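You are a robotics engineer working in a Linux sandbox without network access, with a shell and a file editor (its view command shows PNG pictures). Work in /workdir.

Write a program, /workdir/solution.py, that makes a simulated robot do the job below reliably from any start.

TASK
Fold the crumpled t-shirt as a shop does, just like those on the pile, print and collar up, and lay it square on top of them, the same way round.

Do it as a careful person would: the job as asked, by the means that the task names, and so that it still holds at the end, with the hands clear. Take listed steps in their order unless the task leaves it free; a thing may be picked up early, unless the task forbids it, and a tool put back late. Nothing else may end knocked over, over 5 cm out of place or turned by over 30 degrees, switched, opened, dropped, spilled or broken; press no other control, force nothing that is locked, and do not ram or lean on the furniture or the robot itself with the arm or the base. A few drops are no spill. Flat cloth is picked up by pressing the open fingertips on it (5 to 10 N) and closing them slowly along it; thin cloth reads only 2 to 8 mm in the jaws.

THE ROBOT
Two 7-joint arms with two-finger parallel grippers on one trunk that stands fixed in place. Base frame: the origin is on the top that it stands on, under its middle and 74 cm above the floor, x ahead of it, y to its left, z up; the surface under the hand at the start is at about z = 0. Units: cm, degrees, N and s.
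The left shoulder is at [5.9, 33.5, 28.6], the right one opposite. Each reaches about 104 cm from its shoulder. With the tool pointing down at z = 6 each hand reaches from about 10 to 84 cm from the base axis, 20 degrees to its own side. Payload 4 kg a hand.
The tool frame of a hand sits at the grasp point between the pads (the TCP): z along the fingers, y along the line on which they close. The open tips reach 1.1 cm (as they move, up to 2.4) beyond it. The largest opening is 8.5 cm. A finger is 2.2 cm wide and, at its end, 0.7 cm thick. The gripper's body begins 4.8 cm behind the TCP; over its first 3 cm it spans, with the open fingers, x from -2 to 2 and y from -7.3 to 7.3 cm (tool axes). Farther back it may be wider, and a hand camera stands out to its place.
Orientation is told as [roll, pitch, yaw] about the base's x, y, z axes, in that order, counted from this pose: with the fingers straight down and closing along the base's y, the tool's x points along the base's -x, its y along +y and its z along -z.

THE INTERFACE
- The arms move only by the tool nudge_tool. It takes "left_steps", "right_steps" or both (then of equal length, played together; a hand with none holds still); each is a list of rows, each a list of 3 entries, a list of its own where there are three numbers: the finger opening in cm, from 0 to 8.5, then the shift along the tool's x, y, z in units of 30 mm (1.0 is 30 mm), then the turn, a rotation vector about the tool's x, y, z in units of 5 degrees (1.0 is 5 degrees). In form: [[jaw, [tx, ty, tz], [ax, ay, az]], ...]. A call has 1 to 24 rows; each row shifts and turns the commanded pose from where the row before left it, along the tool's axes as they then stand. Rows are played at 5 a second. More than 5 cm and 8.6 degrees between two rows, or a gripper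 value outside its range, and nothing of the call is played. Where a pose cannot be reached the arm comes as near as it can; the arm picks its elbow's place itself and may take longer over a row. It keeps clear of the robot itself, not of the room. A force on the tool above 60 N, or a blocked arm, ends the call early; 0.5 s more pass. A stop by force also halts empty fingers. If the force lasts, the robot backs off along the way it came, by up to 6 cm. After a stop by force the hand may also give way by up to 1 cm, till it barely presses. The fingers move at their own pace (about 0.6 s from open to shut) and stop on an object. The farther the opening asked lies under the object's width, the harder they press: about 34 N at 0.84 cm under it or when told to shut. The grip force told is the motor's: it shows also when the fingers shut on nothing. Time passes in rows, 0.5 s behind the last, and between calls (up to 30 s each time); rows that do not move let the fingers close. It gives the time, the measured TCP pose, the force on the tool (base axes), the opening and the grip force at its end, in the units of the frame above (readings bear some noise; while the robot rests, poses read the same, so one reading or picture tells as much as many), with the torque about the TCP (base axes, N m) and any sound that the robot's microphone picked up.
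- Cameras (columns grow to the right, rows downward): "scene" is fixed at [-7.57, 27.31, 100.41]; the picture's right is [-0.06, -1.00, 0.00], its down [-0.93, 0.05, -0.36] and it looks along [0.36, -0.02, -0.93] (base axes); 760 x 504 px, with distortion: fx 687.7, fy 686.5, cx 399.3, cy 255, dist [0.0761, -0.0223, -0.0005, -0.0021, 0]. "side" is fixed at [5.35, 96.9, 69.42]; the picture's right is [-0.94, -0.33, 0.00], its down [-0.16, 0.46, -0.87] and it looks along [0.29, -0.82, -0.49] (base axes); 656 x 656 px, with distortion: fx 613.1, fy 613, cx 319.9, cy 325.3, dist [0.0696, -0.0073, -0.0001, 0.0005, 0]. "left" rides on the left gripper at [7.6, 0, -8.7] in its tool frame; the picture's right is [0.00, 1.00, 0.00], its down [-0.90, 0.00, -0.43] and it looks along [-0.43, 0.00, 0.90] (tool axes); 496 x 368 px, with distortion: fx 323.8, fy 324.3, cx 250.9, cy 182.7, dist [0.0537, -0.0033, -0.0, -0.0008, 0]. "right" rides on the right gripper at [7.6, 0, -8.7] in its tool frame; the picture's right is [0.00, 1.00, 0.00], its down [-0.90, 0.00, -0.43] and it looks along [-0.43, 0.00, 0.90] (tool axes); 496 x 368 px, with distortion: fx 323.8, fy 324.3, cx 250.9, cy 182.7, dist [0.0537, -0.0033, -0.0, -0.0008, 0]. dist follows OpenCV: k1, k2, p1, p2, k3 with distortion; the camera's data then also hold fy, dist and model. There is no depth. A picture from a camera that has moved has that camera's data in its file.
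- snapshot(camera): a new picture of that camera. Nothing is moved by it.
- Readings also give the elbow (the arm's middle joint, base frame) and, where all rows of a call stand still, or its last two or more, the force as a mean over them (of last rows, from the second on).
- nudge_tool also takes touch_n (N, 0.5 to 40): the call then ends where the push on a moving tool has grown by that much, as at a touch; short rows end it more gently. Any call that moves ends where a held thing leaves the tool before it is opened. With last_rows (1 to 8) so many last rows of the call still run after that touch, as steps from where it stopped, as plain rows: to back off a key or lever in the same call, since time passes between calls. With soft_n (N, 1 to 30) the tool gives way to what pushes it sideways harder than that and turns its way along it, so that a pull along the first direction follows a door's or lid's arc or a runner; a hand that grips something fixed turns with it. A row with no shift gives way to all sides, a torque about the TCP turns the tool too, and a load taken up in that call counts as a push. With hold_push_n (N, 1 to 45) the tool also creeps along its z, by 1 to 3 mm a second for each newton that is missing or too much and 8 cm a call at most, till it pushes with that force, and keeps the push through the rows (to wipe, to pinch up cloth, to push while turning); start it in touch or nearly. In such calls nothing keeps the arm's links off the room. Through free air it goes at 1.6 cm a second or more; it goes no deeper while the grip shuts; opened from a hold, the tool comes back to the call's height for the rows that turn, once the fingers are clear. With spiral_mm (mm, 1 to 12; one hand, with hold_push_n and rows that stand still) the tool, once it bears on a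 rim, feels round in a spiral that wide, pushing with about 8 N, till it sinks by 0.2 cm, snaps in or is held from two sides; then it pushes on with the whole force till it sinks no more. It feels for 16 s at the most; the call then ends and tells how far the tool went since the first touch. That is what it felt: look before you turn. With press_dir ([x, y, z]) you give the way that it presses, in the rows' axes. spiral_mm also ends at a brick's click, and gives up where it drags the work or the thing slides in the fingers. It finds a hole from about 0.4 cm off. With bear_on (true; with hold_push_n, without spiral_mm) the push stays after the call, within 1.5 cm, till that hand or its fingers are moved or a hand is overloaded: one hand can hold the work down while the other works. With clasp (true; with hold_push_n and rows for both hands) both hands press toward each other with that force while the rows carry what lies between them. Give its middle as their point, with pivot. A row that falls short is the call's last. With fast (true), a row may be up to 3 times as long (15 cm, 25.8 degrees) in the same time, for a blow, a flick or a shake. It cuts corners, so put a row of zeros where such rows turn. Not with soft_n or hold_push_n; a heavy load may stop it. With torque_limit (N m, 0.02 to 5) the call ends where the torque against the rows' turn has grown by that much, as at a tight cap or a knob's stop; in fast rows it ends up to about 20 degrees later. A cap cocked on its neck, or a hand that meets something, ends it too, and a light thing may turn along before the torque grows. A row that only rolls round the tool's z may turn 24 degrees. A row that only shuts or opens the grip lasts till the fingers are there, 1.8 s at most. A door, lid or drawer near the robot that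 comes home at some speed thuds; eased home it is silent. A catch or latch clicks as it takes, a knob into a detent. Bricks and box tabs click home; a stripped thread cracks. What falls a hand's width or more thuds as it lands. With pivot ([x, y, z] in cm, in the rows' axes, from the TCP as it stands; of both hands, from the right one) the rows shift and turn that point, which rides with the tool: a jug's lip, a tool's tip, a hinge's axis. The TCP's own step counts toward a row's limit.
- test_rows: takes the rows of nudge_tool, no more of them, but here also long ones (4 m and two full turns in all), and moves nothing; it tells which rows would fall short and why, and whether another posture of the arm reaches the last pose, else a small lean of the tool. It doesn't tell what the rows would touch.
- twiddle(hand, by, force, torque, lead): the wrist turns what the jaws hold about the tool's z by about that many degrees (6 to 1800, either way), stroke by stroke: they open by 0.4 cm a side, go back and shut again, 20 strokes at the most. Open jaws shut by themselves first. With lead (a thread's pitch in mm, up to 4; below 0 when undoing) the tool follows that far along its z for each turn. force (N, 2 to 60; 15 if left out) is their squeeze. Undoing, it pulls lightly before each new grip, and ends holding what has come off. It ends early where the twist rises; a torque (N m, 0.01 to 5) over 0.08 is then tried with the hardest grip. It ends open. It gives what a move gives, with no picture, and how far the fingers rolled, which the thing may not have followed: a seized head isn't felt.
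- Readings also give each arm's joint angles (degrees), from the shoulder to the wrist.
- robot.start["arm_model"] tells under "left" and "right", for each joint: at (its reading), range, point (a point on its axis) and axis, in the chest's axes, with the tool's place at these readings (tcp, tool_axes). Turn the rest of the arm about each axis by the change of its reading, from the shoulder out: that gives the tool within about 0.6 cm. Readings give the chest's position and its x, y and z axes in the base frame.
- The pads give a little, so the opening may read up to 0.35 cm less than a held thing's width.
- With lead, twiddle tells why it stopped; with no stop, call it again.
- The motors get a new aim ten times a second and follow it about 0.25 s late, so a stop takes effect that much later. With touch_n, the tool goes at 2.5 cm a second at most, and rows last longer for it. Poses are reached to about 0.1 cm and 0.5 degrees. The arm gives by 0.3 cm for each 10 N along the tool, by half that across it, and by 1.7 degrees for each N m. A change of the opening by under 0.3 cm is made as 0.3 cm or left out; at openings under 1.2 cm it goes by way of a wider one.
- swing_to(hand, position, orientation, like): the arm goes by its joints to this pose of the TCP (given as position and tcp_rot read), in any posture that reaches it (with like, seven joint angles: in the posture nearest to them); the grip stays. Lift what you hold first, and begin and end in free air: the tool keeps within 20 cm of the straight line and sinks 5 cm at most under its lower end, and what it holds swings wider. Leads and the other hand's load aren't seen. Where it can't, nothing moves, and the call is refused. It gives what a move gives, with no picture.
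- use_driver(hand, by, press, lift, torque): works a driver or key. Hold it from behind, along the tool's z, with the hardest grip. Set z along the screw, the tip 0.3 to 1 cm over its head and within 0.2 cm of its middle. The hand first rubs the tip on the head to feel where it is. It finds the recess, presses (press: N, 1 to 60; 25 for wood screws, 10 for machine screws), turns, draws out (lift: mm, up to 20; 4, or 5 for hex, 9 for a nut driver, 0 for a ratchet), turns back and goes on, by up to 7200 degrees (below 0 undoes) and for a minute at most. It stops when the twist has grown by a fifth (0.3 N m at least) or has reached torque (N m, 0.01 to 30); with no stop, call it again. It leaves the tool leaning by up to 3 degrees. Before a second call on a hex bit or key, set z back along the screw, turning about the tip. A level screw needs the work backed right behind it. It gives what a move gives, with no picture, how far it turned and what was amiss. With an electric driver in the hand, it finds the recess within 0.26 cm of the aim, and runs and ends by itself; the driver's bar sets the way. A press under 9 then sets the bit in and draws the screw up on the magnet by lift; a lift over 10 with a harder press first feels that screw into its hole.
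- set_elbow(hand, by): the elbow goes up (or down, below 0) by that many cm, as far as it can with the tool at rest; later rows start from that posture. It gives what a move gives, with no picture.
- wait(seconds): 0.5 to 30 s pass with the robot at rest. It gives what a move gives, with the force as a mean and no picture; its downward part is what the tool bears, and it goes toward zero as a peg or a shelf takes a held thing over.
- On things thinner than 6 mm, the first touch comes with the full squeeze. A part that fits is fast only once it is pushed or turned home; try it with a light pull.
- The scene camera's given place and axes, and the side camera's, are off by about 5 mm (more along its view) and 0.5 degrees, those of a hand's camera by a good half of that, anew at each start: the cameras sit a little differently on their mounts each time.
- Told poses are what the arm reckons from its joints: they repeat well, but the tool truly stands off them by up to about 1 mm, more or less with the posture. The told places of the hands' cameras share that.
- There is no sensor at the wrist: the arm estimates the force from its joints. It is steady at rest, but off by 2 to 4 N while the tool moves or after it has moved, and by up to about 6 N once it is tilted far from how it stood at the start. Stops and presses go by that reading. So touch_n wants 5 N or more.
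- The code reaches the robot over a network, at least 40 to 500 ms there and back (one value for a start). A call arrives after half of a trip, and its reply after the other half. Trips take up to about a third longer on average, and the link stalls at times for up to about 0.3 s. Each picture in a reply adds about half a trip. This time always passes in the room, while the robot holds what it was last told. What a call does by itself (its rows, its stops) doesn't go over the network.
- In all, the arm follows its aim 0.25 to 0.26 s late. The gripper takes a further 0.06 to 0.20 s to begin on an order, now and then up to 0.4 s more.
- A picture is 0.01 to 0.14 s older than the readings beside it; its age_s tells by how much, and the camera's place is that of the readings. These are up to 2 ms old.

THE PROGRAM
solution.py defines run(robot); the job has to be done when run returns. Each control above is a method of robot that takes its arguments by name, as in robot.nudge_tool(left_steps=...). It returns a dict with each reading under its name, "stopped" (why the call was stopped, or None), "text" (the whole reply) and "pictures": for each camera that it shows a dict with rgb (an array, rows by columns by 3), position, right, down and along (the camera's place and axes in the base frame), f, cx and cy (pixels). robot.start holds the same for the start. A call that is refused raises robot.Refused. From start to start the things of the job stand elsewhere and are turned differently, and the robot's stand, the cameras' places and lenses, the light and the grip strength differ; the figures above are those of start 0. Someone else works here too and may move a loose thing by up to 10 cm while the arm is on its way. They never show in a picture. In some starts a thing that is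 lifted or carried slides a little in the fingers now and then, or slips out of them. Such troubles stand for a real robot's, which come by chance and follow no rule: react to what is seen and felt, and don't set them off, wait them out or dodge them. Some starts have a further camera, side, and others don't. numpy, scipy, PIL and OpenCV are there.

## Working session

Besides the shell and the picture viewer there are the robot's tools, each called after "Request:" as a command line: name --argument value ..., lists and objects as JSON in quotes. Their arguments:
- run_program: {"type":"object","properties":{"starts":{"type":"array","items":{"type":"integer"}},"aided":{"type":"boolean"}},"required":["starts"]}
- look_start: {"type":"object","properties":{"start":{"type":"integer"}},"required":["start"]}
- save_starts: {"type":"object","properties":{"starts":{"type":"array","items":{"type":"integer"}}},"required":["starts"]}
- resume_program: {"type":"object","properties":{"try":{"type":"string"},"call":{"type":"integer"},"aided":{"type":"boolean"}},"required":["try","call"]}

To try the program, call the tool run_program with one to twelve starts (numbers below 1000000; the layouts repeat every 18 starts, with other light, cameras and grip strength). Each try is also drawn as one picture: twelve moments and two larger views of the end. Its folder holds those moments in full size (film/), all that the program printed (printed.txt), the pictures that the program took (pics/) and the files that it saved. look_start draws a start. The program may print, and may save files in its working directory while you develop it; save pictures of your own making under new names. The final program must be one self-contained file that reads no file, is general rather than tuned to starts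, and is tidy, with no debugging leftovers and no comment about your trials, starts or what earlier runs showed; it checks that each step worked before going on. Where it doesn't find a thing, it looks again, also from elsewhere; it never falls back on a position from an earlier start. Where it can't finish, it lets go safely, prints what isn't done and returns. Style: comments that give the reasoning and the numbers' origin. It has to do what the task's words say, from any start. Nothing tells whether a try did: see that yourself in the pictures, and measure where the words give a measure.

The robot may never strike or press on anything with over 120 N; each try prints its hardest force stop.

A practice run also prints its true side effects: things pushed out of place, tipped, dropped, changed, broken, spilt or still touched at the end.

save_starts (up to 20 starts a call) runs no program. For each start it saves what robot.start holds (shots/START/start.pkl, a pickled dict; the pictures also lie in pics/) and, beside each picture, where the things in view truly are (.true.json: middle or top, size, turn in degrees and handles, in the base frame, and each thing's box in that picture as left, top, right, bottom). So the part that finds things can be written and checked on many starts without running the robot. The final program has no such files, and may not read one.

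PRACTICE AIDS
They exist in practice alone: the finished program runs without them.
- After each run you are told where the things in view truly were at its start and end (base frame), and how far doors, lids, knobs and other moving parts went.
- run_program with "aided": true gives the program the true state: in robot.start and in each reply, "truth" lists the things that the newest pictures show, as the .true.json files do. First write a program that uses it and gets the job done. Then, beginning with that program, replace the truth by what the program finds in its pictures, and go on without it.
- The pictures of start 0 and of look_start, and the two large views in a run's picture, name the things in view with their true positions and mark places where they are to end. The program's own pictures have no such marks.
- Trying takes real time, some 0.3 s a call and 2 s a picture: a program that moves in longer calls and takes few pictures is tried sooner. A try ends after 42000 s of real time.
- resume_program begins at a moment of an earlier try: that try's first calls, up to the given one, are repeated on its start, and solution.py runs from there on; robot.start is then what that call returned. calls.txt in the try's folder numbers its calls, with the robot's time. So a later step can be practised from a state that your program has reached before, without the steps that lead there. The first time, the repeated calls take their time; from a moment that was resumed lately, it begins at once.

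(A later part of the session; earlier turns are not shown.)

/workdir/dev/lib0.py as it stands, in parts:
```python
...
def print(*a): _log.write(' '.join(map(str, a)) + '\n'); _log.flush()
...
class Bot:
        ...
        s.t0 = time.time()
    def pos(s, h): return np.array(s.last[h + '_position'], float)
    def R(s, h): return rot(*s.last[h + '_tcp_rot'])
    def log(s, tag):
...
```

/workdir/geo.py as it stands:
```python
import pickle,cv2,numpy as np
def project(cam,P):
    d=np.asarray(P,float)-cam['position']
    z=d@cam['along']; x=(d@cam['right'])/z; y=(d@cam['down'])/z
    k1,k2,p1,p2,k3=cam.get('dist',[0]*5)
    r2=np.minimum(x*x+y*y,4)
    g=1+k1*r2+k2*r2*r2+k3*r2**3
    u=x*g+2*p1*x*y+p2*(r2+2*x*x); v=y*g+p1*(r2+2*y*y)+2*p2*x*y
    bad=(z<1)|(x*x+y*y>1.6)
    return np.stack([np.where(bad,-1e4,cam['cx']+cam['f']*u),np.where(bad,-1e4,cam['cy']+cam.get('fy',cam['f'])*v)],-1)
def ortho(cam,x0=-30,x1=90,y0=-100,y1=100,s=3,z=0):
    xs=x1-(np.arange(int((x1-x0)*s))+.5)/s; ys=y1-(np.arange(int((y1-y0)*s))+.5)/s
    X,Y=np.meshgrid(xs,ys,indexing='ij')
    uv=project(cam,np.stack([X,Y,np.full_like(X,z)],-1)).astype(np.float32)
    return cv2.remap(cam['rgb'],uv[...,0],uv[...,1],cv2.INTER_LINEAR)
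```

View /workdir/view/a.png

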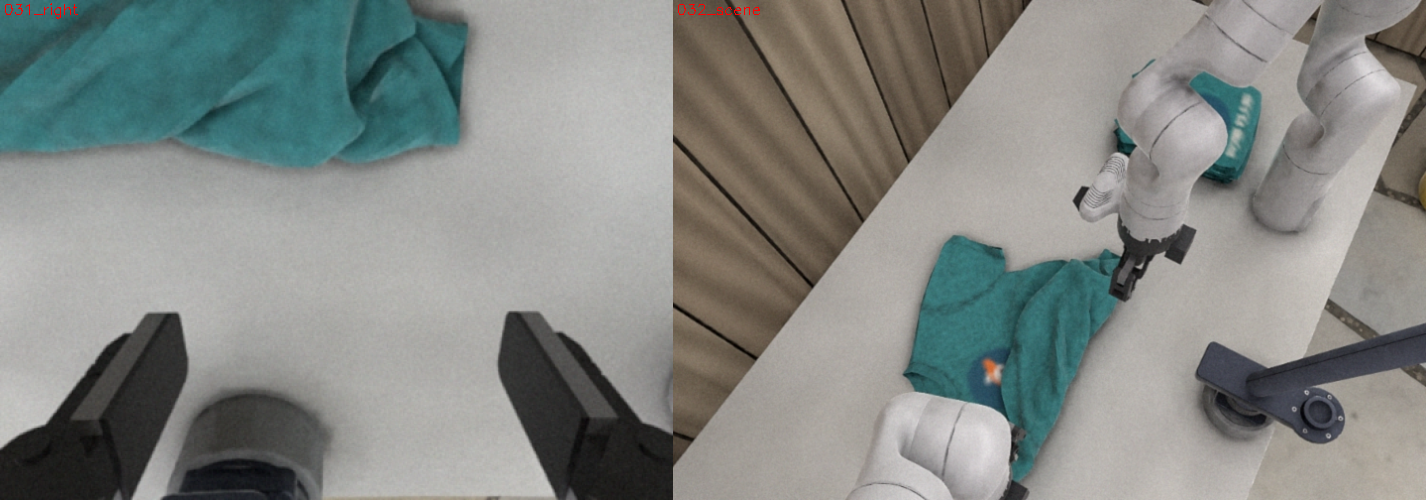

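```bash
cd /workdir
python3 - <<'EOF'
from geo import *
xs=np.arange(-50,14,1.);ys=np.arange(-10,10.1,1.);zs=np.arange(0,110,1.)
P=np.stack(np.meshgrid(xs,ys,zs,indexing='ij'),-1)
n=np.zeros(P.shape[:3]);k=n.copy()
for i in range(18):
    d=pickle.load(open(f'shots/{i}/start.pkl','rb'))
    for c in('scene','side'):
        cam=d['pictures'][c]; im=cam['rgb'].astype(float)
        dark=(im.max(2)<105)&(im[...,2]>=im[...,0]-2)&(im[...,1]-im[...,0]<15)
        dark=cv2.dilate(dark.astype(np.uint8),np.ones((5,5)))
        uv=project(cam,P).round().astype(int)
        ok=(uv[...,0]>=0)&(uv[...,0]<im.shape[1])&(uv[...,1]>=0)&(uv[...,1]<im.shape[0])
        n+=ok; k[ok]+=dark[uv[ok][:,1],uv[ok][:,0]]
occ=(n>=3)&(k>0.7*n)
for j in range(0,110,4):
    a,b=np.nonzero(occ[:,:,j])
    if len(a): print(j,xs[a].min(),xs[a].max(),ys[b].min(),ys[b].max())
d=pickle.load(open(f'shots/5/start.pkl','rb'))
print(d['arm_model'])
for i in range(18):
    d=pickle.load(open(f'shots/{i}/start.pkl','rb')); print(i,d['left_joint angles'],d['right_joint angles'],d['left_tcp_rot'],d['right_tcp_rot'])
EOF
```

```text
0 -5.0 5.0 -3.0 5.0
4 -8.0 5.0 -5.0 4.0
8 -11.0 7.0 -4.0 4.0
12 -10.0 7.0 -4.0 3.0
16 -5.0 0.0 -4.0 2.0
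20 -5.0 -1.0 -3.0 2.0
24 -6.0 -2.0 -2.0 2.0
28 -7.0 -3.0 -2.0 2.0
32 -8.0 -4.0 -2.0 1.0
36 -9.0 -5.0 -2.0 1.0
40 -10.0 -6.0 -2.0 2.0
44 -11.0 -7.0 -2.0 1.0
48 -12.0 -8.0 -2.0 1.0
52 -15.0 -9.0 -2.0 2.0
56 -14.0 -10.0 -2.0 2.0
60 -14.0 -11.0 -1.0 2.0
64 -15.0 -11.0 -1.0 2.0
68 -16.0 -10.0 -1.0 2.0
72 -17.0 -14.0 -1.0 2.0
76 -15.0 -5.0 2.0 2.0
80 -16.0 -11.0 1.0 7.0
{'left': {'at': [-0.62, 19.61, 34.93, 90.97, -11.66, 73.0, -142.52], 'range': [[-175.0, 175.0], [-126.0, 126.0], [-175.0, 175.0], [2.0, 145.0], [-175.0, 175.0], [-117.0, 117.0], [-175.0, 175.0]], 'point': [[6.0, 33.0, -12.83], [5.99, 33.54, 0.0], [13.05, 34.25, 19.82], [20.46, 33.81, 39.52], [36.66, 45.39, 33.33], [44.72, 51.53, 30.24], [44.76, 51.52, 13.5]], 'axis': [[0.0, 0.0, -1.0], [-0.0108, 0.9999, 0.0], [0.3357, 0.0036, 0.942], [-0.5481, 0.814, 0.1922], [0.7603, 0.5807, -0.2911], [-0.6073, 0.7945, -0.0011], [0.0017, -0.0001, -1.0]], 'slides': [False, False, False, False, False, False, False], 'tcp': [44.79, 51.51, -0.71], 'tool_axes': [[-1.0, 0.0015, -0.0017], [0.0015, 1.0, -0.0001], [0.0017, -0.0001, -1.0]]}, 'right': {'at': [48.07, 21.09, 1.63, 73.26, -0.62, 85.67, 133.46], 'range': [[-175.0, 175.0], [-126.0, 126.0], [-175.0, 175.0], [2.0, 145.0], [-175.0, 175.0], [-117.0, 117.0], [-175.0, 175.0]], 'point': [[6.0, -33.0, -12.83], [6.4, -33.36, 0.0], [11.93, -28.15, 19.63], [16.53, -22.08, 39.25], [30.37, -6.57, 37.67], [37.63, 1.11, 36.87], [37.6, 1.13, 20.12]], 'axis': [[0.0, 0.0, 1.0], [-0.744, 0.6682, 0.0], [-0.2405, -0.2677, -0.933], [-0.726, 0.6877, -0.0102], [-0.6863, -0.7234, 0.0757], [-0.7254, 0.6883, 0.0006], [0.0006, -0.0003, 1.0]], 'slides': [False, False, False, False, False, False, False], 'tcp': [37.6, 1.13, 5.92], 'tool_axes': [[-1.0, 0.0006, 0.0006], [0.0006, 1.0, 0.0003], [-0.0006, 0.0003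, -1.0]]}}
0 [-12.8, 23.8, 33.6, 75.5, -13.0, 84.4, -134.6] [49.5, 22.9, 1.5, 70.8, -0.6, 86.2, 131.9] [0.0, 0.0, 0.0] [0.0, 0.0, 0.0]
1 [36.0, 40.6, -23.7, 59.4, 15.3, 82.7, 123.6] [14.0, 16.0, 49.4, 86.0, -12.3, 83.4, -144.4] [0.0, 0.0, 0.0] [0.0, -0.2, -0.1]
2 [35.1, 46.2, -10.3, 41.1, 7.4, 93.1, 138.2] [-9.2, 7.1, 27.7, 95.1, -3.3, 78.7, -142.4] [0.0, 0.0, 0.0] [0.0, 0.1, 0.2]
3 [-35.4, 4.6, -50.9, 93.8, 3.6, 83.3, 164.3] [3.6, 22.0, -35.4, 86.9, 13.0, 75.2, 139.7] [0.0, 0.0, 0.0] [0.0, 0.0, 0.0]
4 [53.1, 27.5, 1.1, 61.5, -0.6, 91.0, 127.7] [18.1, 15.8, 50.7, 92.1, -12.4, 78.0, -145.8] [-0.1, 0.0, 0.1] [0.0, 0.0, 0.0]
5 [-0.6, 19.6, 34.9, 91.0, -11.7, 73.0, -142.5] [48.1, 21.1, 1.6, 73.3, -0.6, 85.7, 133.5] [0.0, -0.1, -0.1] [0.0, 0.0, 0.0]
6 [25.6, 39.7, -17.5, 51.6, 11.0, 89.9, 140.8] [10.4, 31.1, 48.9, 81.4, -23.5, 78.0, -140.8] [0.0, 0.0, 0.0] [0.0, 0.0, 0.0]
7 [33.5, 20.2, 75.4, 95.2, -20.0, 79.8, -135.2] [48.4, 22.6, 0.4, 72.6, -0.3, 84.9, 132.1] [0.1, -0.3, -0.3] [0.0, 0.2, 0.0]
8 [45.3, 35.9, 1.5, 45.3, -0.9, 98.8, 135.9] [22.5, 13.4, 56.2, 93.4, -11.3, 79.3, -144.9] [0.0, 0.0, -0.1] [0.0, 0.0, 0.0]
9 [46.3, 36.1, 3.6, 44.9, -2.2, 99.0, 136.3] [6.8, 15.4, 41.2, 85.1, -10.1, 83.3, -145.3] [0.0, 0.0, 0.0] [0.0, 0.0, 0.1]
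10 [40.0, 30.5, -1.0, 54.8, 0.5, 94.7, 139.2] [-29.5, 24.1, 19.9, 74.5, -8.0, 82.7, -131.3] [0.0, 0.0, -0.1] [0.0, 0.0, 0.0]
11 [41.1, 31.2, 0.0, 53.6, 0.0, 95.2, 138.9] [-3.8, 19.4, 36.8, 87.9, -11.8, 76.6, -138.2] [0.0, 0.0, 0.0] [0.0, 0.0, 0.0]
12 [-34.0, 28.0, -64.9, 88.8, 25.7, 79.6, 146.9] [9.8, 24.2, -30.4, 86.6, 12.5, 72.5, 138.2] [0.0, 0.0, 0.0] [0.1, -0.1, -0.1]
13 [37.4, 39.6, -22.7, 50.8, 14.2, 91.7, 125.3] [-9.4, 14.7, 31.6, 90.3, -7.9, 77.2, -138.2] [0.0, 0.0, 0.0] [0.0, -0.1, -0.1]
14 [-23.6, 21.7, 25.8, 77.7, -9.4, 82.6, -131.1] [50.1, 21.8, 3.8, 69.6, -1.4, 88.6, 133.4] [0.0, -0.1, 0.1] [0.0, 0.0, 0.0]
15 [45.9, 35.8, 3.5, 45.6, -2.1, 98.7, 136.6] [-24.9, 18.4, 22.4, 76.4, -6.9, 86.6, -133.3] [0.0, 0.1, 0.1] [0.0, 0.0, 0.0]
16 [43.5, 33.9, 0.9, 49.0, -0.5, 97.2, 137.1] [-23.6, 23.1, 21.2, 80.4, -8.2, 78.1, -135.0] [0.0, 0.0, 0.0] [0.0, 0.2, 0.1]
17 [14.5, 9.4, 48.8, 94.9, -7.2, 79.0, -144.6] [49.7, 23.0, 1.7, 68.2, -0.6, 88.8, 131.8] [0.0, 0.1, 0.0] [0.0, 0.0, 0.0]
```

```bash
cd /workdir; cat > dev/a_base.py <<'EOF'
import itertools

import cv2
import numpy as np
from scipy import ndimage
from scipy.optimize import minimize
from scipy.spatial.transform import Rotation

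HANDS = ('left', 'right')
OTHER = {'left': 'right', 'right': 'left'}
UP = np.array([0., 0., 1.])


class Trouble(Exception):
    """A step could not be planned, or did not go as planned."""


# ---------------------------------------------------------------- geometry

def unit(v):
    v = np.asarray(v, float)
    return v / np.maximum(np.linalg.norm(v, axis=-1, keepdims=True), 1e-9)


def heading(deg):
    return np.array([np.cos(np.radians(deg)), np.sin(np.radians(deg))])


def bearing(v):
    return np.degrees(np.arctan2(v[1], v[0]))


def wrap(deg):
    return (deg + 180) % 360 - 180


def turn2(deg):
    c, s = heading(deg)
    return np.array([[c, -s], [s, c]])


def at(xy, z):
    return np.array([xy[0], xy[1], z], float)


def about(axis, deg):
    """Rotation matrices about base axis 0, 1 or 2; deg may be an array."""
    a = np.radians(np.asarray(deg, float))
    i, j = (axis + 1) % 3, (axis + 2) % 3
    R = np.zeros(a.shape + (3, 3))
    R[..., axis, axis] = 1
    R[..., i, i] = R[..., j, j] = np.cos(a)
    R[..., j, i] = np.sin(a)
    R[..., i, j] = -np.sin(a)
    return R


TOOL_DOWN = np.diag([-1., 1., -1.])


def tool(yaw, pitch=0., roll=0.):
    """Tool axes for told angles. At pitch 0 the hand's camera looks toward the yaw;
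    a positive pitch tips the fingers toward the camera's side."""
    return about(2, yaw) @ about(1, pitch) @ about(0, roll) @ TOOL_DOWN


def told_angles(R):
    return Rotation.from_matrix(R @ TOOL_DOWN).as_euler('xyz', degrees=True)


def turn_between(A, B):
    return Rotation.from_matrix(A.T @ B).as_rotvec(degrees=True)


# ---------------------------------------------------------------- cameras

def project(cam, points):
    """Pixels of base-frame points; far outside the picture for what the lens cannot see."""
    d = np.asarray(points, float) - cam['position']
    depth = d @ cam['along']
    x, y = (d @ cam[k] / np.maximum(depth, 1e-3) for k in ('right', 'down'))
    k1, k2, p1, p2, k3 = cam.get('dist', np.zeros(5))
    r2 = np.minimum(x * x + y * y, 2.0)
    gain = 1 + r2 * (k1 + r2 * (k2 + r2 * k3))
    u = x * gain + 2 * p1 * x * y + p2 * (r2 + 2 * x * x)
    v = y * gain + 2 * p2 * x * y + p1 * (r2 + 2 * y * y)
    pixel = np.stack([cam['cx'] + cam['f'] * u, cam['cy'] + cam.get('fy', cam['f']) * v], -1)
    return np.where(((depth < 1) | (r2 >= 2.0))[..., None], -1e4, pixel)


def on_plane(cam, pixels, z):
    """Where the rays through these pixels meet the level z."""
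    K = np.array([[cam['f'], 0, cam['cx']], [0, cam.get('fy', cam['f']), cam['cy']], [0, 0, 1]])
    xy = cv2.undistortPoints(np.asarray(pixels, float).reshape(-1, 1, 2), K,
                             np.asarray(cam.get('dist', np.zeros(5)), float)).reshape(-1, 2)
    ray = xy[:, :1] * cam['right'] + xy[:, 1:] * cam['down'] + cam['along']
    reach = (z - cam['position'][2]) / np.minimum(ray[:, 2], -0.05)
    return (cam['position'] + ray * reach[:, None])[:, :2]


class Chart:
    """A square map of a level plane; its columns run along `angle`, its rows 90 degrees on."""

    def __init__(self, centre, half, scale, angle=0.):
        self.centre, self.scale, self.axes = np.asarray(centre, float), scale, turn2(angle)
        self.n = int(2 * half * scale)

    def world(self, pixels):
        return self.centre + (np.asarray(pixels) - (self.n - 1) / 2) / self.scale @ self.axes.T

    def pixel(self, xy):
        return (np.asarray(xy) - self.centre) @ self.axes * self.scale + (self.n - 1) / 2

    def cells(self):
        return self.world(np.stack(np.meshgrid(np.arange(self.n), np.arange(self.n)), -1))

    def warp(self, cam, z, *images):
        xy = self.cells()
        uv = project(cam, np.dstack([xy, np.full(xy.shape[:2], z)])).astype(np.float32)
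        return [cv2.remap(np.asarray(im, np.float32), uv[..., 0], uv[..., 1], cv2.INTER_LINEAR) for im in images]

    def fill(self, polygon):
        out = np.zeros((self.n, self.n), np.uint8)
        cv2.fillPoly(out, [np.round(self.pixel(polygon) * 16).astype(np.int32)], 1, shift=4)
        return out > 0

    def read(self, image, xy):
        p = self.pixel(xy)
        return ndimage.map_coordinates(np.asarray(image, np.float32), [p[..., 1], p[..., 0]], order=1, mode='nearest')


def disc(radius):
    r = max(1, int(round(radius)))
    return cv2.getStructuringElement(cv2.MORPH_ELLIPSE, (2 * r + 1, 2 * r + 1))


def grow(mask, radius):
    return cv2.dilate(mask.astype(np.uint8), disc(radius)) > 0


def shrink(mask, radius):
    return cv2.erode(mask.astype(np.uint8), disc(radius)) > 0


# ---------------------------------------------------------------- the robot's body

# Link lengths as read off robot.start['arm_model']; its side offsets (under 1 cm) are left to the margins.
SHOULDER = {'left': np.array([6., 33., 28.6]), 'right': np.array([6., -33., 28.6])}
MIRROR = {'left': 1, 'right': -1}
UPPER_ARM, FOREARM, WRIST_TO_TCP = 42.1, 31.4, 31.0
JOINT_LIMIT = np.array([175, 126, 175, 145, 175, 117, 175])
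LENS = np.array([7.6, 0., -8.7])
LENS_PITCH = 25.5  # the pitch at which a hand's camera looks straight down
# Balls (x, y, z, radius) that cover the hand, in tool axes: fingers, knuckles, body, camera, wrist module.
HAND_BALLS = np.array([[0, 2, -1, 2.2], [0, -2, -1, 2.2], [0, 4, -6, 3.4], [0, -4, -6, 3.4], [0, 0, -11, 4.8],
                       [8, 0, -9.5, 2.8], [0, 0, -16, 4.6], [5.5, 2.5, -16, 3], [5.5, -2.5, -16, 3],
                       [0, 0, -21, 4.6], [0, 0, -26, 4.8], [0, 0, -31, 6]])
# Balls that cover the camera mast between the arms, as triangulated from the fixed cameras.
MAST = np.array([[1.5, 0, 5, 6], [-6, 0, 7, 6], [-12, 0, 78, 9]]
                + [[0.5 - 0.22 * z, 0, z, 3] for z in range(12, 76, 4)])


def forward(hand, q):
    """Elbow, wrist and tool axes for joint angles q[..., 7]."""
    q, s = np.asarray(q, float), MIRROR[hand]
    R = about(2, -s * q[..., 0]) @ about(1, q[..., 1])
    elbow = SHOULDER[hand] + UPPER_ARM * R[..., 2]
    R = R @ about(2, s * q[..., 2]) @ about(1, q[..., 3])
    wrist = elbow + FOREARM * R[..., 2]
    return elbow, wrist, R @ about(2, s * q[..., 4]) @ about(1, q[..., 5]) @ about(2, s * q[..., 6] + 180)


def inverse(hand, p, R):
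    """Joint angles with the elbow up, the posture the arm itself keeps to; NaN out of reach."""
    s = MIRROR[hand]
    w = p - WRIST_TO_TCP * R[..., 2] - SHOULDER[hand]
    azimuth = np.degrees(np.arctan2(w[..., 1], w[..., 0]))
    span = np.linalg.norm(w, axis=-1)
    with np.errstate(invalid='ignore'):
        bend = np.arccos((span ** 2 - UPPER_ARM ** 2 - FOREARM ** 2) / (2 * UPPER_ARM * FOREARM))
    lean = np.arccos(w[..., 2] / span) - np.arctan2(FOREARM * np.sin(bend), UPPER_ARM + FOREARM * np.cos(bend))
    W = np.swapaxes(about(2, azimuth) @ about(1, np.degrees(lean + bend)), -1, -2) @ R
    wrist = np.degrees([np.arctan2(W[..., 1, 2], W[..., 0, 2]), np.arccos(np.clip(W[..., 2, 2], -1, 1)),
                        np.arctan2(-W[..., 2, 1], W[..., 2, 0])])
    return np.stack([-s * azimuth, np.degrees(lean), 0 * span, np.degrees(bend),
                     s * wrist[0], wrist[1], s * wrist[2]], -1)


def arm_balls(hand, q):
    """Balls [..., n, 4] that cover the moving links; the hand's come last."""
    elbow, wrist, R = forward(hand, q)
    shoulder = np.broadcast_to(SHOULDER[hand], elbow.shape)
    links = [shoulder + t * (elbow - shoulder) for t in np.linspace(0.16, 1, 7)]
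    links += [elbow + t * (wrist - elbow) for t in (0.2, 0.4, 0.6, 0.8)]
    tcp = wrist + WRIST_TO_TCP * R[..., 2]
    centres = np.concatenate([np.stack(links, -2), tcp[..., None, :] + HAND_BALLS[:, :3] @ np.swapaxes(R, -1, -2)], -2)
    radii = np.r_[6, 5.2, 5, 5, 5, 5.5, 7, 5.5, 5, 5, 5, HAND_BALLS[:, 3]]
    return np.concatenate([centres, np.broadcast_to(radii[:, None], centres.shape[:-1] + (1,))], -1)


def column_balls(hand):
    return np.array([[*SHOULDER[hand][:2], z, r] for z, r in ((3, 5), (9, 5), (15, 5), (21, 5.5), (28, 7))])


def gap_between(a, b):
    """The narrowest gap between two sets of balls."""
    d = np.linalg.norm(a[..., :, None, :3] - b[..., None, :, :3], axis=-1) - a[..., :, None, 3] - b[..., None, :, 3]
    return d.min((-1, -2))


def hidden_by_robot(cam, name, joints):
    """The pixels of a picture that the robot covers."""
    h, w = cam['rgb'].shape[:2]
    mask = np.zeros((h, w), np.uint8)
    balls = [MAST] + [column_balls(k) for k in HANDS]
    for k in HANDS:
        arm = arm_balls(k, joints[k])
        balls.append(arm[:-len(HAND_BALLS)] if k == name else arm)
    balls = np.vstack(balls)
    shell = unit([d for d in itertools.product((-1, 0, 1), repeat=3) if any(d)])
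    for outline in project(cam, balls[:, None, :3] + shell * (balls[:, None, 3:] + 1.5)):
        outline = outline[outline[:, 0] > -5e3]
        if len(outline) > 2:
            cv2.fillConvexPoly(mask, cv2.convexHull(outline.astype(np.int32)), 1)
    if name in HANDS:
        # The hand's own open fingers: blocks from 4 cm out, 1.5 cm beyond the TCP and back.
        for side in (-1, 1):
            block = np.array(list(itertools.product((-1.6, 1.6), (3.9 * side, 6.2 * side), (1.6, -4.5)))) - LENS
            view = dict(cam, position=np.zeros(3), right=np.array([0, 1., 0]),
                        down=np.array([-.902, 0, -.431]), along=np.array([-.431, 0, .902]))
            outline = np.vstack([project(view, block), [[w / 2 + side * w * 0.6, h * 0.85], [w / 2 + side * w * 0.6, h * 1.2]]])
            cv2.fillConvexPoly(mask, cv2.convexHull(outline.astype(np.int32)), 1)
    return mask > 0
EOF
cat > t_mask.py <<'EOF'
exec(open('dev/a_base.py').read())
import pickle
ims=[]
for i in (1,4,13):
    d=pickle.load(open(f'shots/{i}/start.pkl','rb'))
    J={h:d[h+'_joint angles'] for h in HANDS}
    for h in HANDS:
        e,w,R=forward(h,J[h]); print((w+31*R[:,2]-d[h+'_position']).round(1),(e-d[h+'_elbow']).round(1),told_angles(R).round(1),inverse(h,np.array(d[h+'_position']),tool(0)).round(0),J[h])
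    row=[]
    for c in('scene','side','left'):
        cam=d['pictures'][c]; m=hidden_by_robot(cam,c,J); im=cam['rgb'][:,:,::-1].copy(); im[m,2]=255
        row.append(cv2.resize(im,(int(im.shape[1]*300/im.shape[0]),300)))
    ims.append(np.hstack(row))
cv2.imwrite('view/a.png',np.vstack(ims))
EOF
python3 t_mask.py
```

```text
[ 0.3 -0.2 -0.3] [-0.2 -0.6 -0.1] [-0. -0. -0.] [ 47.  39.   0.  60.   0.  82. 133.] [36.0, 40.6, -23.7, 59.4, 15.3, 82.7, 123.6]
[-1.   0.2  0.2] [-0.6  0.6  0.2] [ 0.  -0.2 -0.1] [ -22.   13.    0.   84.   -0.   82. -158.] [14.0, 16.0, 49.4, 86.0, -12.3, 83.4, -144.4]
[ 0.1  0.1 -0. ] [-0.4 -0.4  0. ] [-0.1  0.1  0.2] [ 53.  28.   0.  61.   0.  91. 127.] [53.1, 27.5, 1.1, 61.5, -0.6, 91.0, 127.7]
[-1.1  0.1  0.3] [-0.7  0.6  0.2] [-0.   0.   0.1] [ -20.   13.    0.   91.   -0.   76. -160.] [18.1, 15.8, 50.7, 92.1, -12.4, 78.0, -145.8]
[ 0.3 -0.2 -0.3] [-0.2 -0.6 -0.1] [-0.1 -0.  -0.1] [ 47.  38.   0.  51.   0.  91. 133.] [37.4, 39.6, -22.7, 50.8, 14.2, 91.7, 125.3]
[-0.7  0.2  0.2] [-0.3  0.7  0.1] [ 0.  -0.1 -0.1] [ -33.   14.    0.   89.   -0.   77. -147.] [-9.4, 14.7, 31.6, 90.3, -7.9, 77.2, -138.2]
```

View /workdir/view/a.png

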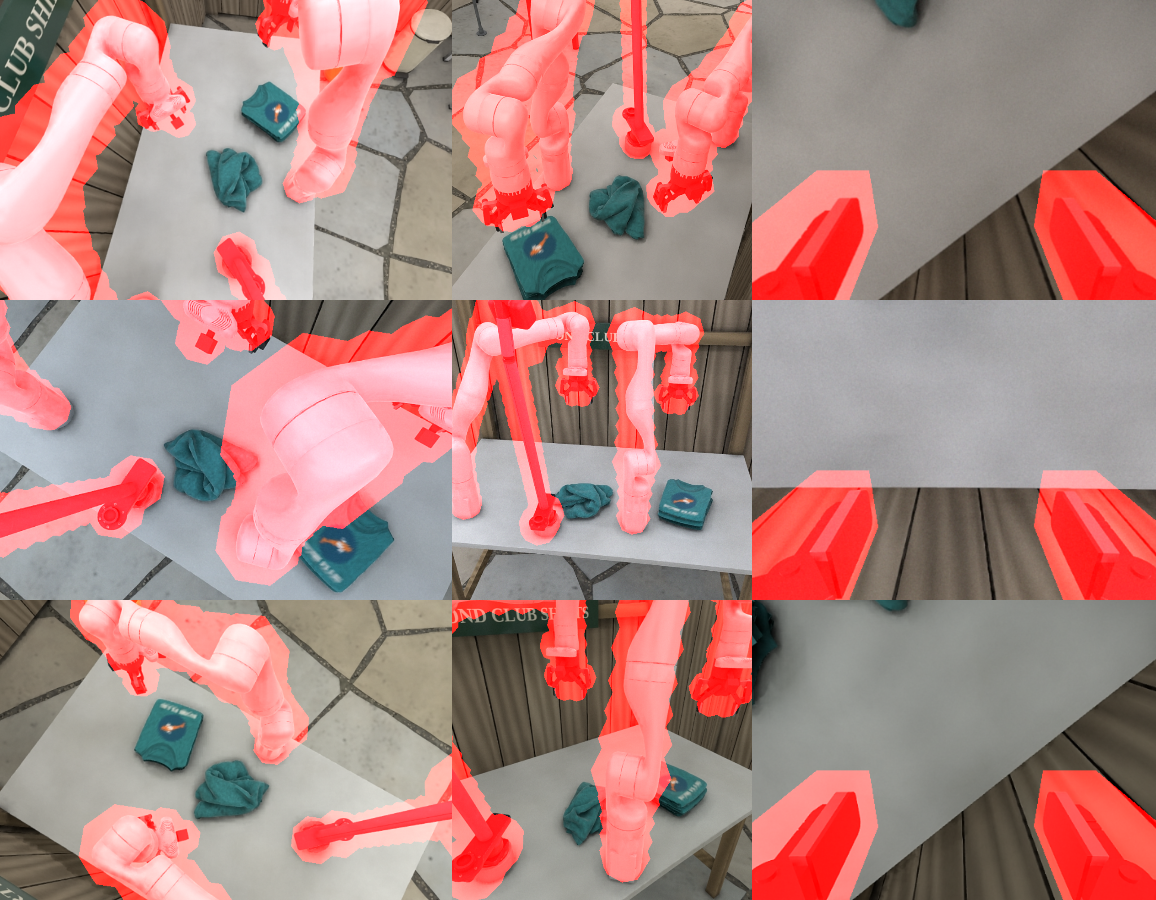

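```bash
cd /workdir; cat > dev/b_room.py <<'EOF'


# ---------------------------------------------------------------- the room

def cloth_pixels(rgb):
    """Teal and the print's blue. The table is grey and the wall brown, so neither lacks this much red."""
    r, g, b = np.moveaxis(cv2.GaussianBlur(np.asarray(rgb, np.float32), (0, 0), 0.7), -1, 0)
    return (np.minimum(g, b) - r > 0.22 * np.maximum(g, b) + 3) & (b > 0.72 * g)


class Room:
    """The table top as a rectangle, and which of its sides have a wall, voted from every picture so far."""

    def __init__(self):
        self.chart = Chart((10, 0), 130, 1.0)
        self.votes = np.zeros((self.chart.n,) * 2)
        self.seen, self.wood = self.votes.copy(), self.votes.copy()
        # The robot stands on the table, so the strip that joins its three feet is table.
        self.feet = np.array([[x + dx, y + dy] for x, y in ((6, 33), (6, -33), (0, 0))
                              for dx, dy in ((3, 0), (-3, 0), (0, 3), (0, -3))], float)
        self.top = self.chart.fill(cv2.convexHull(self.feet.astype(np.float32))[:, 0])

    def add(self, cam):
        """Vote for the cells that are smooth and of the table's colour, and against the others."""
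        rgb = cv2.GaussianBlur(cam['rgb'].astype(np.float32), (0, 0), 1.5) + 2
        light = np.log(rgb.mean(-1))
        rough = np.hypot(cv2.Sobel(light, -1, 1, 0), cv2.Sobel(light, -1, 0, 1)) / 8
        cloth = cloth_pixels(cam['rgb'])
        rgb, rough, free, cloth = self.chart.warp(cam, 0, rgb, cv2.dilate(rough, disc(1)), ~cam['hidden'], cloth)
        free = (free > 0.99) & ~grow(cloth > 0.2, 4)
        sample = free & shrink(self.top, 2)
        if sample.sum() < 60:
            return
        tint = np.log(np.maximum(rgb, 1) / np.median(rgb[sample], 0))
        light, warmth = tint.mean(-1), tint[..., 0] - tint[..., 2]
        alike = (abs(warmth) < 0.055) & (light > -0.35) & (light < 0.3) & (rough < 0.012)
        self.votes += free * np.where(alike, 1., -1.)
        self.seen += free
        self.wood += free * ((warmth > 0.13) & (light < -0.3))

    def fit(self):
        """The rectangle round the feet that gathers the most votes; unseen cells count slightly against."""
        score = np.where(self.seen > 0, self.votes / np.maximum(self.seen, 1) - 0.3, -0.03)
        best = max(self._fit_at(score, a) for a in range(0, 90, 3))
        _, self.angle, lo, hi = max(self._fit_at(score, best[1] + a) for a in np.arange(-2, 2.1, 0.5))
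        self.axes, self.lo, self.hi = turn2(self.angle), np.array(lo), np.array(hi)
        self.corners = np.array([lo, (hi[0], lo[1]), hi, (lo[0], hi[1])]) @ self.axes.T
        self.top = self.chart.fill(self.corners)
        self.sides = [(s * self.axes[:, k], s * bound[k]) for k in (0, 1) for s, bound in ((-1, lo), (1, hi))]
        cells = self.chart.cells()
        self.woodiness = []
        for i, (normal, offset) in enumerate(self.sides):
            k = 1 - i // 2
            beyond, along = cells @ normal - offset, cells @ self.axes[:, k]
            strip = (beyond > 2) & (beyond < 14) & (along > lo[k]) & (along < hi[k])
            self.woodiness.append((self.wood[strip].sum() + 30) / (self.seen[strip].sum() + 50))

    def _fit_at(self, score, angle):
        turned = Chart((0, 0), 130, 1.0, angle)
        total = cv2.integral(self.chart.read(score, turned.cells()).astype(np.float64))
        feet = turned.pixel(self.feet).astype(int)
        (u0, v0), (u1, v1) = feet.min(0), feet.max(0)
        a, b, c, d = u0, u1, v0, v1
        for _ in range(5):
            run = total[d] - total[c]
            a, b = np.argmin(run[:u0 + 1]), u1 + np.argmax(run[u1:])
            run = total[:, b] - total[:, a]
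            c, d = np.argmin(run[:v0 + 1]), v1 + np.argmax(run[v1:])
        half = turned.n / 2
        return run[d] - run[c], angle, (a - half, c - half), (b - half, d - half)
EOF
cat > t_room.py <<'EOF'
exec(open('dev/a_base.py').read()); exec(open('dev/b_room.py').read())
import pickle
ims=[];res={}
for i in range(18):
    d=pickle.load(open(f'shots/{i}/start.pkl','rb'))
    J={h:d[h+'_joint angles'] for h in HANDS}
    for cams in (('scene','left','right'),('scene','side','left','right')):
        r=Room()
        for c in cams:
            cam=d['pictures'][c]; cam['hidden']=hidden_by_robot(cam,c,J); r.add(cam); r.fit()
        print(i,r.angle,r.lo,r.hi,r.hi-r.lo,np.round(r.woodiness,2))
        if len(cams)==3:
            im=np.dstack([128+100*r.votes/np.maximum(r.seen,1)]*3).astype(np.uint8); im[r.wood>0.5*r.seen,2]=160
            cv2.polylines(im,[r.chart.pixel(r.corners).round().astype(np.int32)],True,(0,200,0),1)
            ims.append(im.transpose(1,0,2)[::-1,::-1])
    res[i]=(r.angle,r.lo,r.hi)
pickle.dump(res,open('tables.pkl','wb'))
cv2.imwrite('view/a.png',np.vstack([np.hstack(ims[6*r:6*r+6]) for r in range(3)]))
EOF
time python3 t_room.py
```

```text
0 0.0 [ -6. -37.] [58. 78.] [ 64. 115.] [0.6  0.99 0.6  0.59]
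0 0.0 [-11. -49.] [58. 78.] [ 69. 127.] [0.74 0.99 0.8  0.59]
1 44.0 [-47. -95.] [44. 21.] [ 91. 116.] [0.14 0.98 0.9  0.6 ]
1 44.0 [-50. -95.] [44. 63.] [ 94. 158.] [0.11 0.98 0.9  0.12]
2 0.0 [-26. -87.] [63. 41.] [ 89. 128.] [0.18 0.99 0.68 0.39]
2 0.0 [ -6. -87.] [61. 41.] [ 67. 128.] [0.13 0.94 0.66 0.61]
3 0.0 [-34. -44.] [63. 63.] [ 97. 107.] [0.6  0.98 0.39 0.62]
3 9.5 [-16. -69.] [63. 53.] [ 79. 122.] [0.32 0.86 0.67 0.6 ]
4 0.0 [-34. -81.] [58. 45.] [ 92. 126.] [0.46 0.98 0.58 0.2 ]
4 0.0 [-11. -82.] [57. 45.] [ 68. 127.] [0.1  0.99 0.68 0.2 ]
5 0.0 [ -5. -56.] [63. 73.] [ 68. 129.] [0.53 0.98 0.72 0.74]
5 0.0 [ -5. -54.] [62. 73.] [ 67. 127.] [0.22 0.96 0.77 0.73]
6 0.0 [-34. -57.] [63. 35.] [97. 92.] [0.21 0.95 0.31 0.6 ]
6 1.0 [ -4. -75.] [62. 49.] [ 66. 124.] [0.23 0.95 0.89 0.94]
7 -1.0 [ -5. -50.] [62. 73.] [ 67. 123.] [0.59 0.96 0.6  0.79]
7 0.0 [ -5. -56.] [63. 73.] [ 68. 129.] [0.26 0.97 0.86 0.81]
8 45.0 [-41. -91.] [43. 38.] [ 84. 129.] [0.19 0.98 0.89 0.13]
8 45.0 [-41. -91.] [43. 37.] [ 84. 128.] [0.19 0.99 0.89 0.07]
9 0.0 [ -4. -86.] [63. 41.] [ 67. 127.] [0.2  0.98 0.6  0.42]
9 0.0 [ -4. -86.] [63. 41.] [ 67. 127.] [0.21 0.99 0.6  0.46]
10 45.0 [-26. -97.] [43. 33.] [ 69. 130.] [0.22 0.99 0.78 0.4 ]
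10 45.5 [-26. -97.] [42. 30.] [ 68. 127.] [0.2  0.99 0.79 0.2 ]
11 44.5 [-36. -96.] [43. 34.] [ 79. 130.] [0.12 0.98 0.88 0.52]
11 44.5 [-36. -96.] [43. 30.] [ 79. 126.] [0.12 0.98 0.88 0.13]
12 0.0 [ -5. -66.] [63. 58.] [ 68. 124.] [0.27 0.98 0.82 0.6 ]
12 0.0 [ -5. -64.] [62. 59.] [ 67. 123.] [0.35 0.99 0.93 0.6 ]
13 44.5 [-47. -96.] [43. 30.] [ 90. 126.] [0.18 0.98 0.63 0.15]
13 44.5 [-25. -96.] [42. 31.] [ 67. 127.] [0.18 0.99 0.76 0.16]
14 0.0 [-37. -47.] [30. 81.] [ 67. 128.] [0.98 0.04 0.6  0.19]
14 0.0 [-37. -46.] [30. 81.] [ 67. 127.] [0.94 0.1  0.6  0.19]
15 0.0 [-29. -86.] [63. 55.] [ 92. 141.] [0.37 0.98 0.65 0.35]
15 1.0 [-28. -87.] [62. 55.] [ 90. 142.] [0.33 0.97 0.65 0.35]
16 44.0 [-28. -86.] [39. 42.] [ 67. 128.] [0.42 0.99 0.72 0.86]
16 45.0 [-30. -86.] [33. 66.] [ 63. 152.] [0.07 0.72 0.73 0.18]
17 0.0 [ -4. -56.] [63. 72.] [ 67. 128.] [0.42 0.98 0.93 0.63]
17 0.0 [ -6. -54.] [63. 72.] [ 69. 126.] [0.53 0.98 0.89 0.63]
real	0m20.806s
user	0m20.235s
sys	0m0.563s
```

View /workdir/view/a.png

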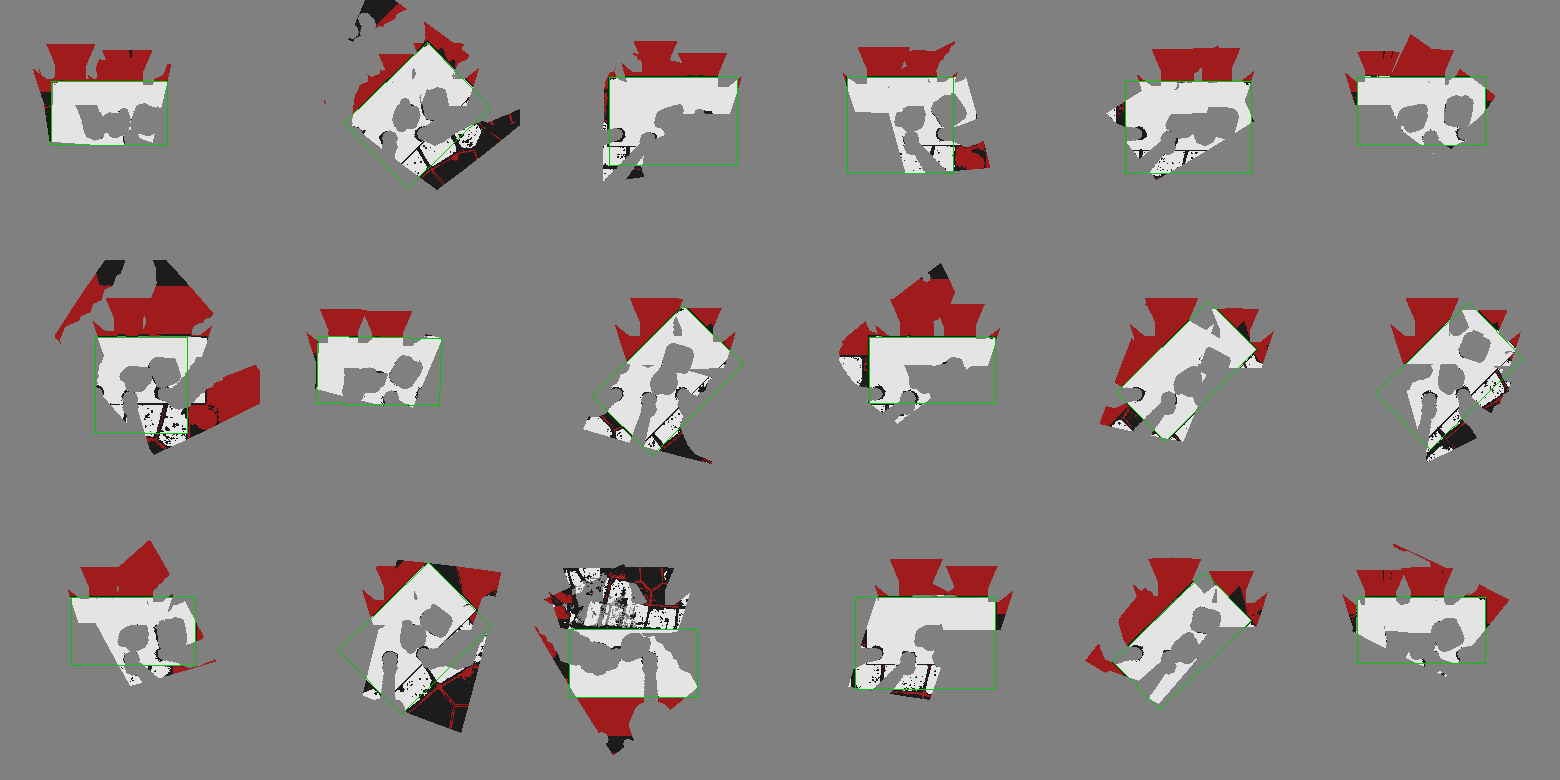

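```bash
cd /workdir; python3 - <<'EOF'
s=open('dev/b_room.py').read()
s=s.replace("""        free = (free > 0.99) & ~grow(cloth > 0.2, 4)
        sample = free & shrink(self.top, 2)
        if sample.sum() < 60:
            return
""","""        free = (free > 0.99) & ~grow(cloth > 0.2, 4) & ~self.shaded
        sample = free & self.top
        if sample.sum() < 40:
            return
""")
s=s.replace("""        self.votes += free * np.where(alike, 1., -1.)
""","""        # Grey flagstones have the table's colour, but an edge always parts them from it.
        parts = ndimage.label(alike & free)[0]
        joined = np.isin(parts, parts[sample & alike])
        self.votes += free * np.where(joined, 1., np.where(alike, -0.5, -8.))
""")
s=s.replace("""        self.top = self.chart.fill(cv2.convexHull(self.feet.astype(np.float32))[:, 0])
""","""        self.top = self.chart.fill(cv2.convexHull(self.feet.astype(np.float32))[:, 0])
        self.shaded = np.linalg.norm(self.chart.cells()[:, :, None] - self.feet, axis=-1).min(-1) < 6
""")
s=s.replace("self.votes / np.maximum(self.seen, 1) - 0.3, -0.03)","self.votes / np.maximum(self.seen, 1), -0.05)")
s=s.replace("self.top = self.chart.fill(self.corners)","self.top |= shrink(self.chart.fill(self.corners), 3) & (self.votes > 0)")
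open('dev/b_room.py','w').write(s)
EOF
sed -i 's/128+100\*r.votes\/np.maximum(r.seen,1)/128+100*np.clip(r.votes\/np.maximum(r.seen,1),-1,1)/' t_room.py; python3 t_room.py
```

```text
0 84.5 [-36. -32.] [78.  9.] [114.  41.] [0.6  0.39 0.03 0.6 ]
0 0.0 [-11. -44.] [57. 77.] [ 68. 121.] [0.73 0.99 0.44 0.58]
1 43.5 [-23. -94.] [44. 21.] [ 67. 115.] [0.06 0.97 0.84 0.6 ]
1 44.0 [-23. -94.] [44. 30.] [ 67. 124.] [0.03 0.98 0.83 0.15]
2 1.0 [ -5. -88.] [62. 40.] [ 67. 128.] [0.1  0.99 0.68 0.47]
2 0.0 [ -6. -87.] [61. 41.] [ 67. 128.] [0.13 0.94 0.66 0.59]
3 0.0 [ -5. -66.] [63. 63.] [ 68. 129.] [0.35 0.98 0.71 0.62]
3 0.0 [ -5. -66.] [63. 63.] [ 68. 129.] [0.27 0.99 0.77 0.62]
4 0.0 [-10. -76.] [57. 45.] [ 67. 121.] [0.06 0.98 0.27 0.2 ]
4 0.0 [-10. -81.] [56. 45.] [ 66. 126.] [0.1  0.91 0.71 0.2 ]
5 0.0 [ -5. -56.] [63. 73.] [ 68. 129.] [0.53 0.98 0.72 0.74]
5 0.0 [ -5. -54.] [62. 73.] [ 67. 127.] [0.22 0.96 0.77 0.72]
6 1.0 [ -4. -73.] [62. 35.] [ 66. 108.] [0.24 0.93 0.72 0.6 ]
6 1.0 [ -4. -75.] [61. 49.] [ 65. 124.] [0.23 0.89 0.9  0.94]
7 0.0 [ -5. -51.] [62. 39.] [67. 90.] [0.59 0.94 0.6  0.08]
7 0.0 [ -5. -56.] [62. 62.] [ 67. 118.] [0.27 0.97 0.86 0.1 ]
8 45.0 [-25. -32.] [39. 37.] [64. 69.] [0.05 0.6  0.1  0.14]
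8 45.0 [-25. -90.] [42. 36.] [ 67. 126.] [0.04 0.99 0.88 0.08]
9 0.0 [ -4. -86.] [62. 41.] [ 66. 127.] [0.2  0.97 0.6  0.42]
9 0.0 [ -4. -86.] [62. 41.] [ 66. 127.] [0.21 0.94 0.6  0.45]
10 45.5 [-25. -96.] [42. 32.] [ 67. 128.] [0.2  0.99 0.74 0.39]
10 45.5 [-25. -96.] [42. 30.] [ 67. 126.] [0.17 0.99 0.74 0.2 ]
11 45.0 [-25. -96.] [42. 27.] [ 67. 123.] [0.06 0.98 0.88 0.6 ]
11 45.0 [-25. -96.] [42. 29.] [ 67. 125.] [0.06 0.99 0.88 0.12]
12 0.0 [ -5. -65.] [63. 56.] [ 68. 121.] [0.26 0.98 0.84 0.53]
12 0.0 [ -5. -64.] [62. 59.] [ 67. 123.] [0.35 0.99 0.93 0.6 ]
13 45.0 [-25. -33.] [29. 30.] [54. 63.] [0.05 0.6  0.13 0.15]
13 46.0 [-24. -67.] [40. 30.] [64. 97.] [0.16 0.95 0.02 0.14]
14 0.0 [-37. -47.] [15. 81.] [ 52. 128.] [0.98 0.05 0.6  0.18]
14 0.0 [-37. -42.] [30. 81.] [ 67. 123.] [0.95 0.11 0.37 0.18]
15 0.0 [ -4. -86.] [63. 43.] [ 67. 129.] [0.06 0.98 0.65 0.4 ]
15 0.0 [ -4. -86.] [62. 41.] [ 66. 127.] [0.06 0.97 0.64 0.33]
16 44.5 [-29. -85.] [38. 42.] [ 67. 127.] [0.44 0.97 0.69 0.84]
16 44.5 [-29. -85.] [30. 40.] [ 59. 125.] [0.08 0.52 0.69 0.19]
17 2.0 [ -5. -37.] [12. 35.] [17. 72.] [0.43 0.36 0.6  0.6 ]
17 2.0 [ -5. -37.] [12. 35.] [17. 72.] [0.43 0.36 0.6  0.6 ]
```

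```bash
cd /workdir; sed -i 's/np.where(alike, -0.5, -8.)/np.where(alike, 0.3, -8.)/' dev/b_room.py; python3 t_room.py | awk 'NR%2==1'
```

```text
0 0.0 [ -6. -37.] [58. 77.] [ 64. 114.] [0.6  0.99 0.6  0.6 ]
1 43.5 [-23. -94.] [44. 21.] [ 67. 115.] [0.06 0.97 0.84 0.6 ]
2 1.0 [ -5. -88.] [62. 40.] [ 67. 128.] [0.1  0.99 0.68 0.47]
3 0.0 [ -5. -66.] [63. 63.] [ 68. 129.] [0.35 0.98 0.71 0.62]
4 0.0 [-10. -80.] [57. 45.] [ 67. 125.] [0.06 0.98 0.54 0.2 ]
5 0.0 [ -5. -56.] [63. 73.] [ 68. 129.] [0.53 0.98 0.72 0.74]
6 1.0 [ -4. -75.] [62. 35.] [ 66. 110.] [0.27 0.93 0.89 0.6 ]
7 0.0 [ -5. -51.] [62. 72.] [ 67. 123.] [0.59 0.97 0.6  0.78]
8 45.0 [-25. -53.] [39. 37.] [64. 90.] [0.05 0.6  0.5  0.14]
9 0.0 [ -4. -86.] [62. 41.] [ 66. 127.] [0.2  0.97 0.6  0.42]
10 45.5 [-25. -96.] [42. 32.] [ 67. 128.] [0.2  0.99 0.74 0.39]
11 45.0 [-25. -96.] [42. 27.] [ 67. 123.] [0.06 0.98 0.88 0.6 ]
12 0.0 [ -5. -65.] [63. 56.] [ 68. 121.] [0.26 0.98 0.84 0.53]
13 45.0 [-25. -96.] [42. 30.] [ 67. 126.] [0.09 0.98 0.63 0.15]
14 0.0 [-37. -46.] [31. 81.] [ 68. 127.] [0.98 0.08 0.6  0.18]
15 0.0 [ -4. -86.] [63. 43.] [ 67. 129.] [0.06 0.98 0.65 0.4 ]
16 44.5 [-29. -85.] [38. 42.] [ 67. 127.] [0.44 0.97 0.69 0.84]
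17 -1.0 [ -4. -53.] [62. 72.] [ 66. 125.] [0.42 0.96 0.83 0.61]
```

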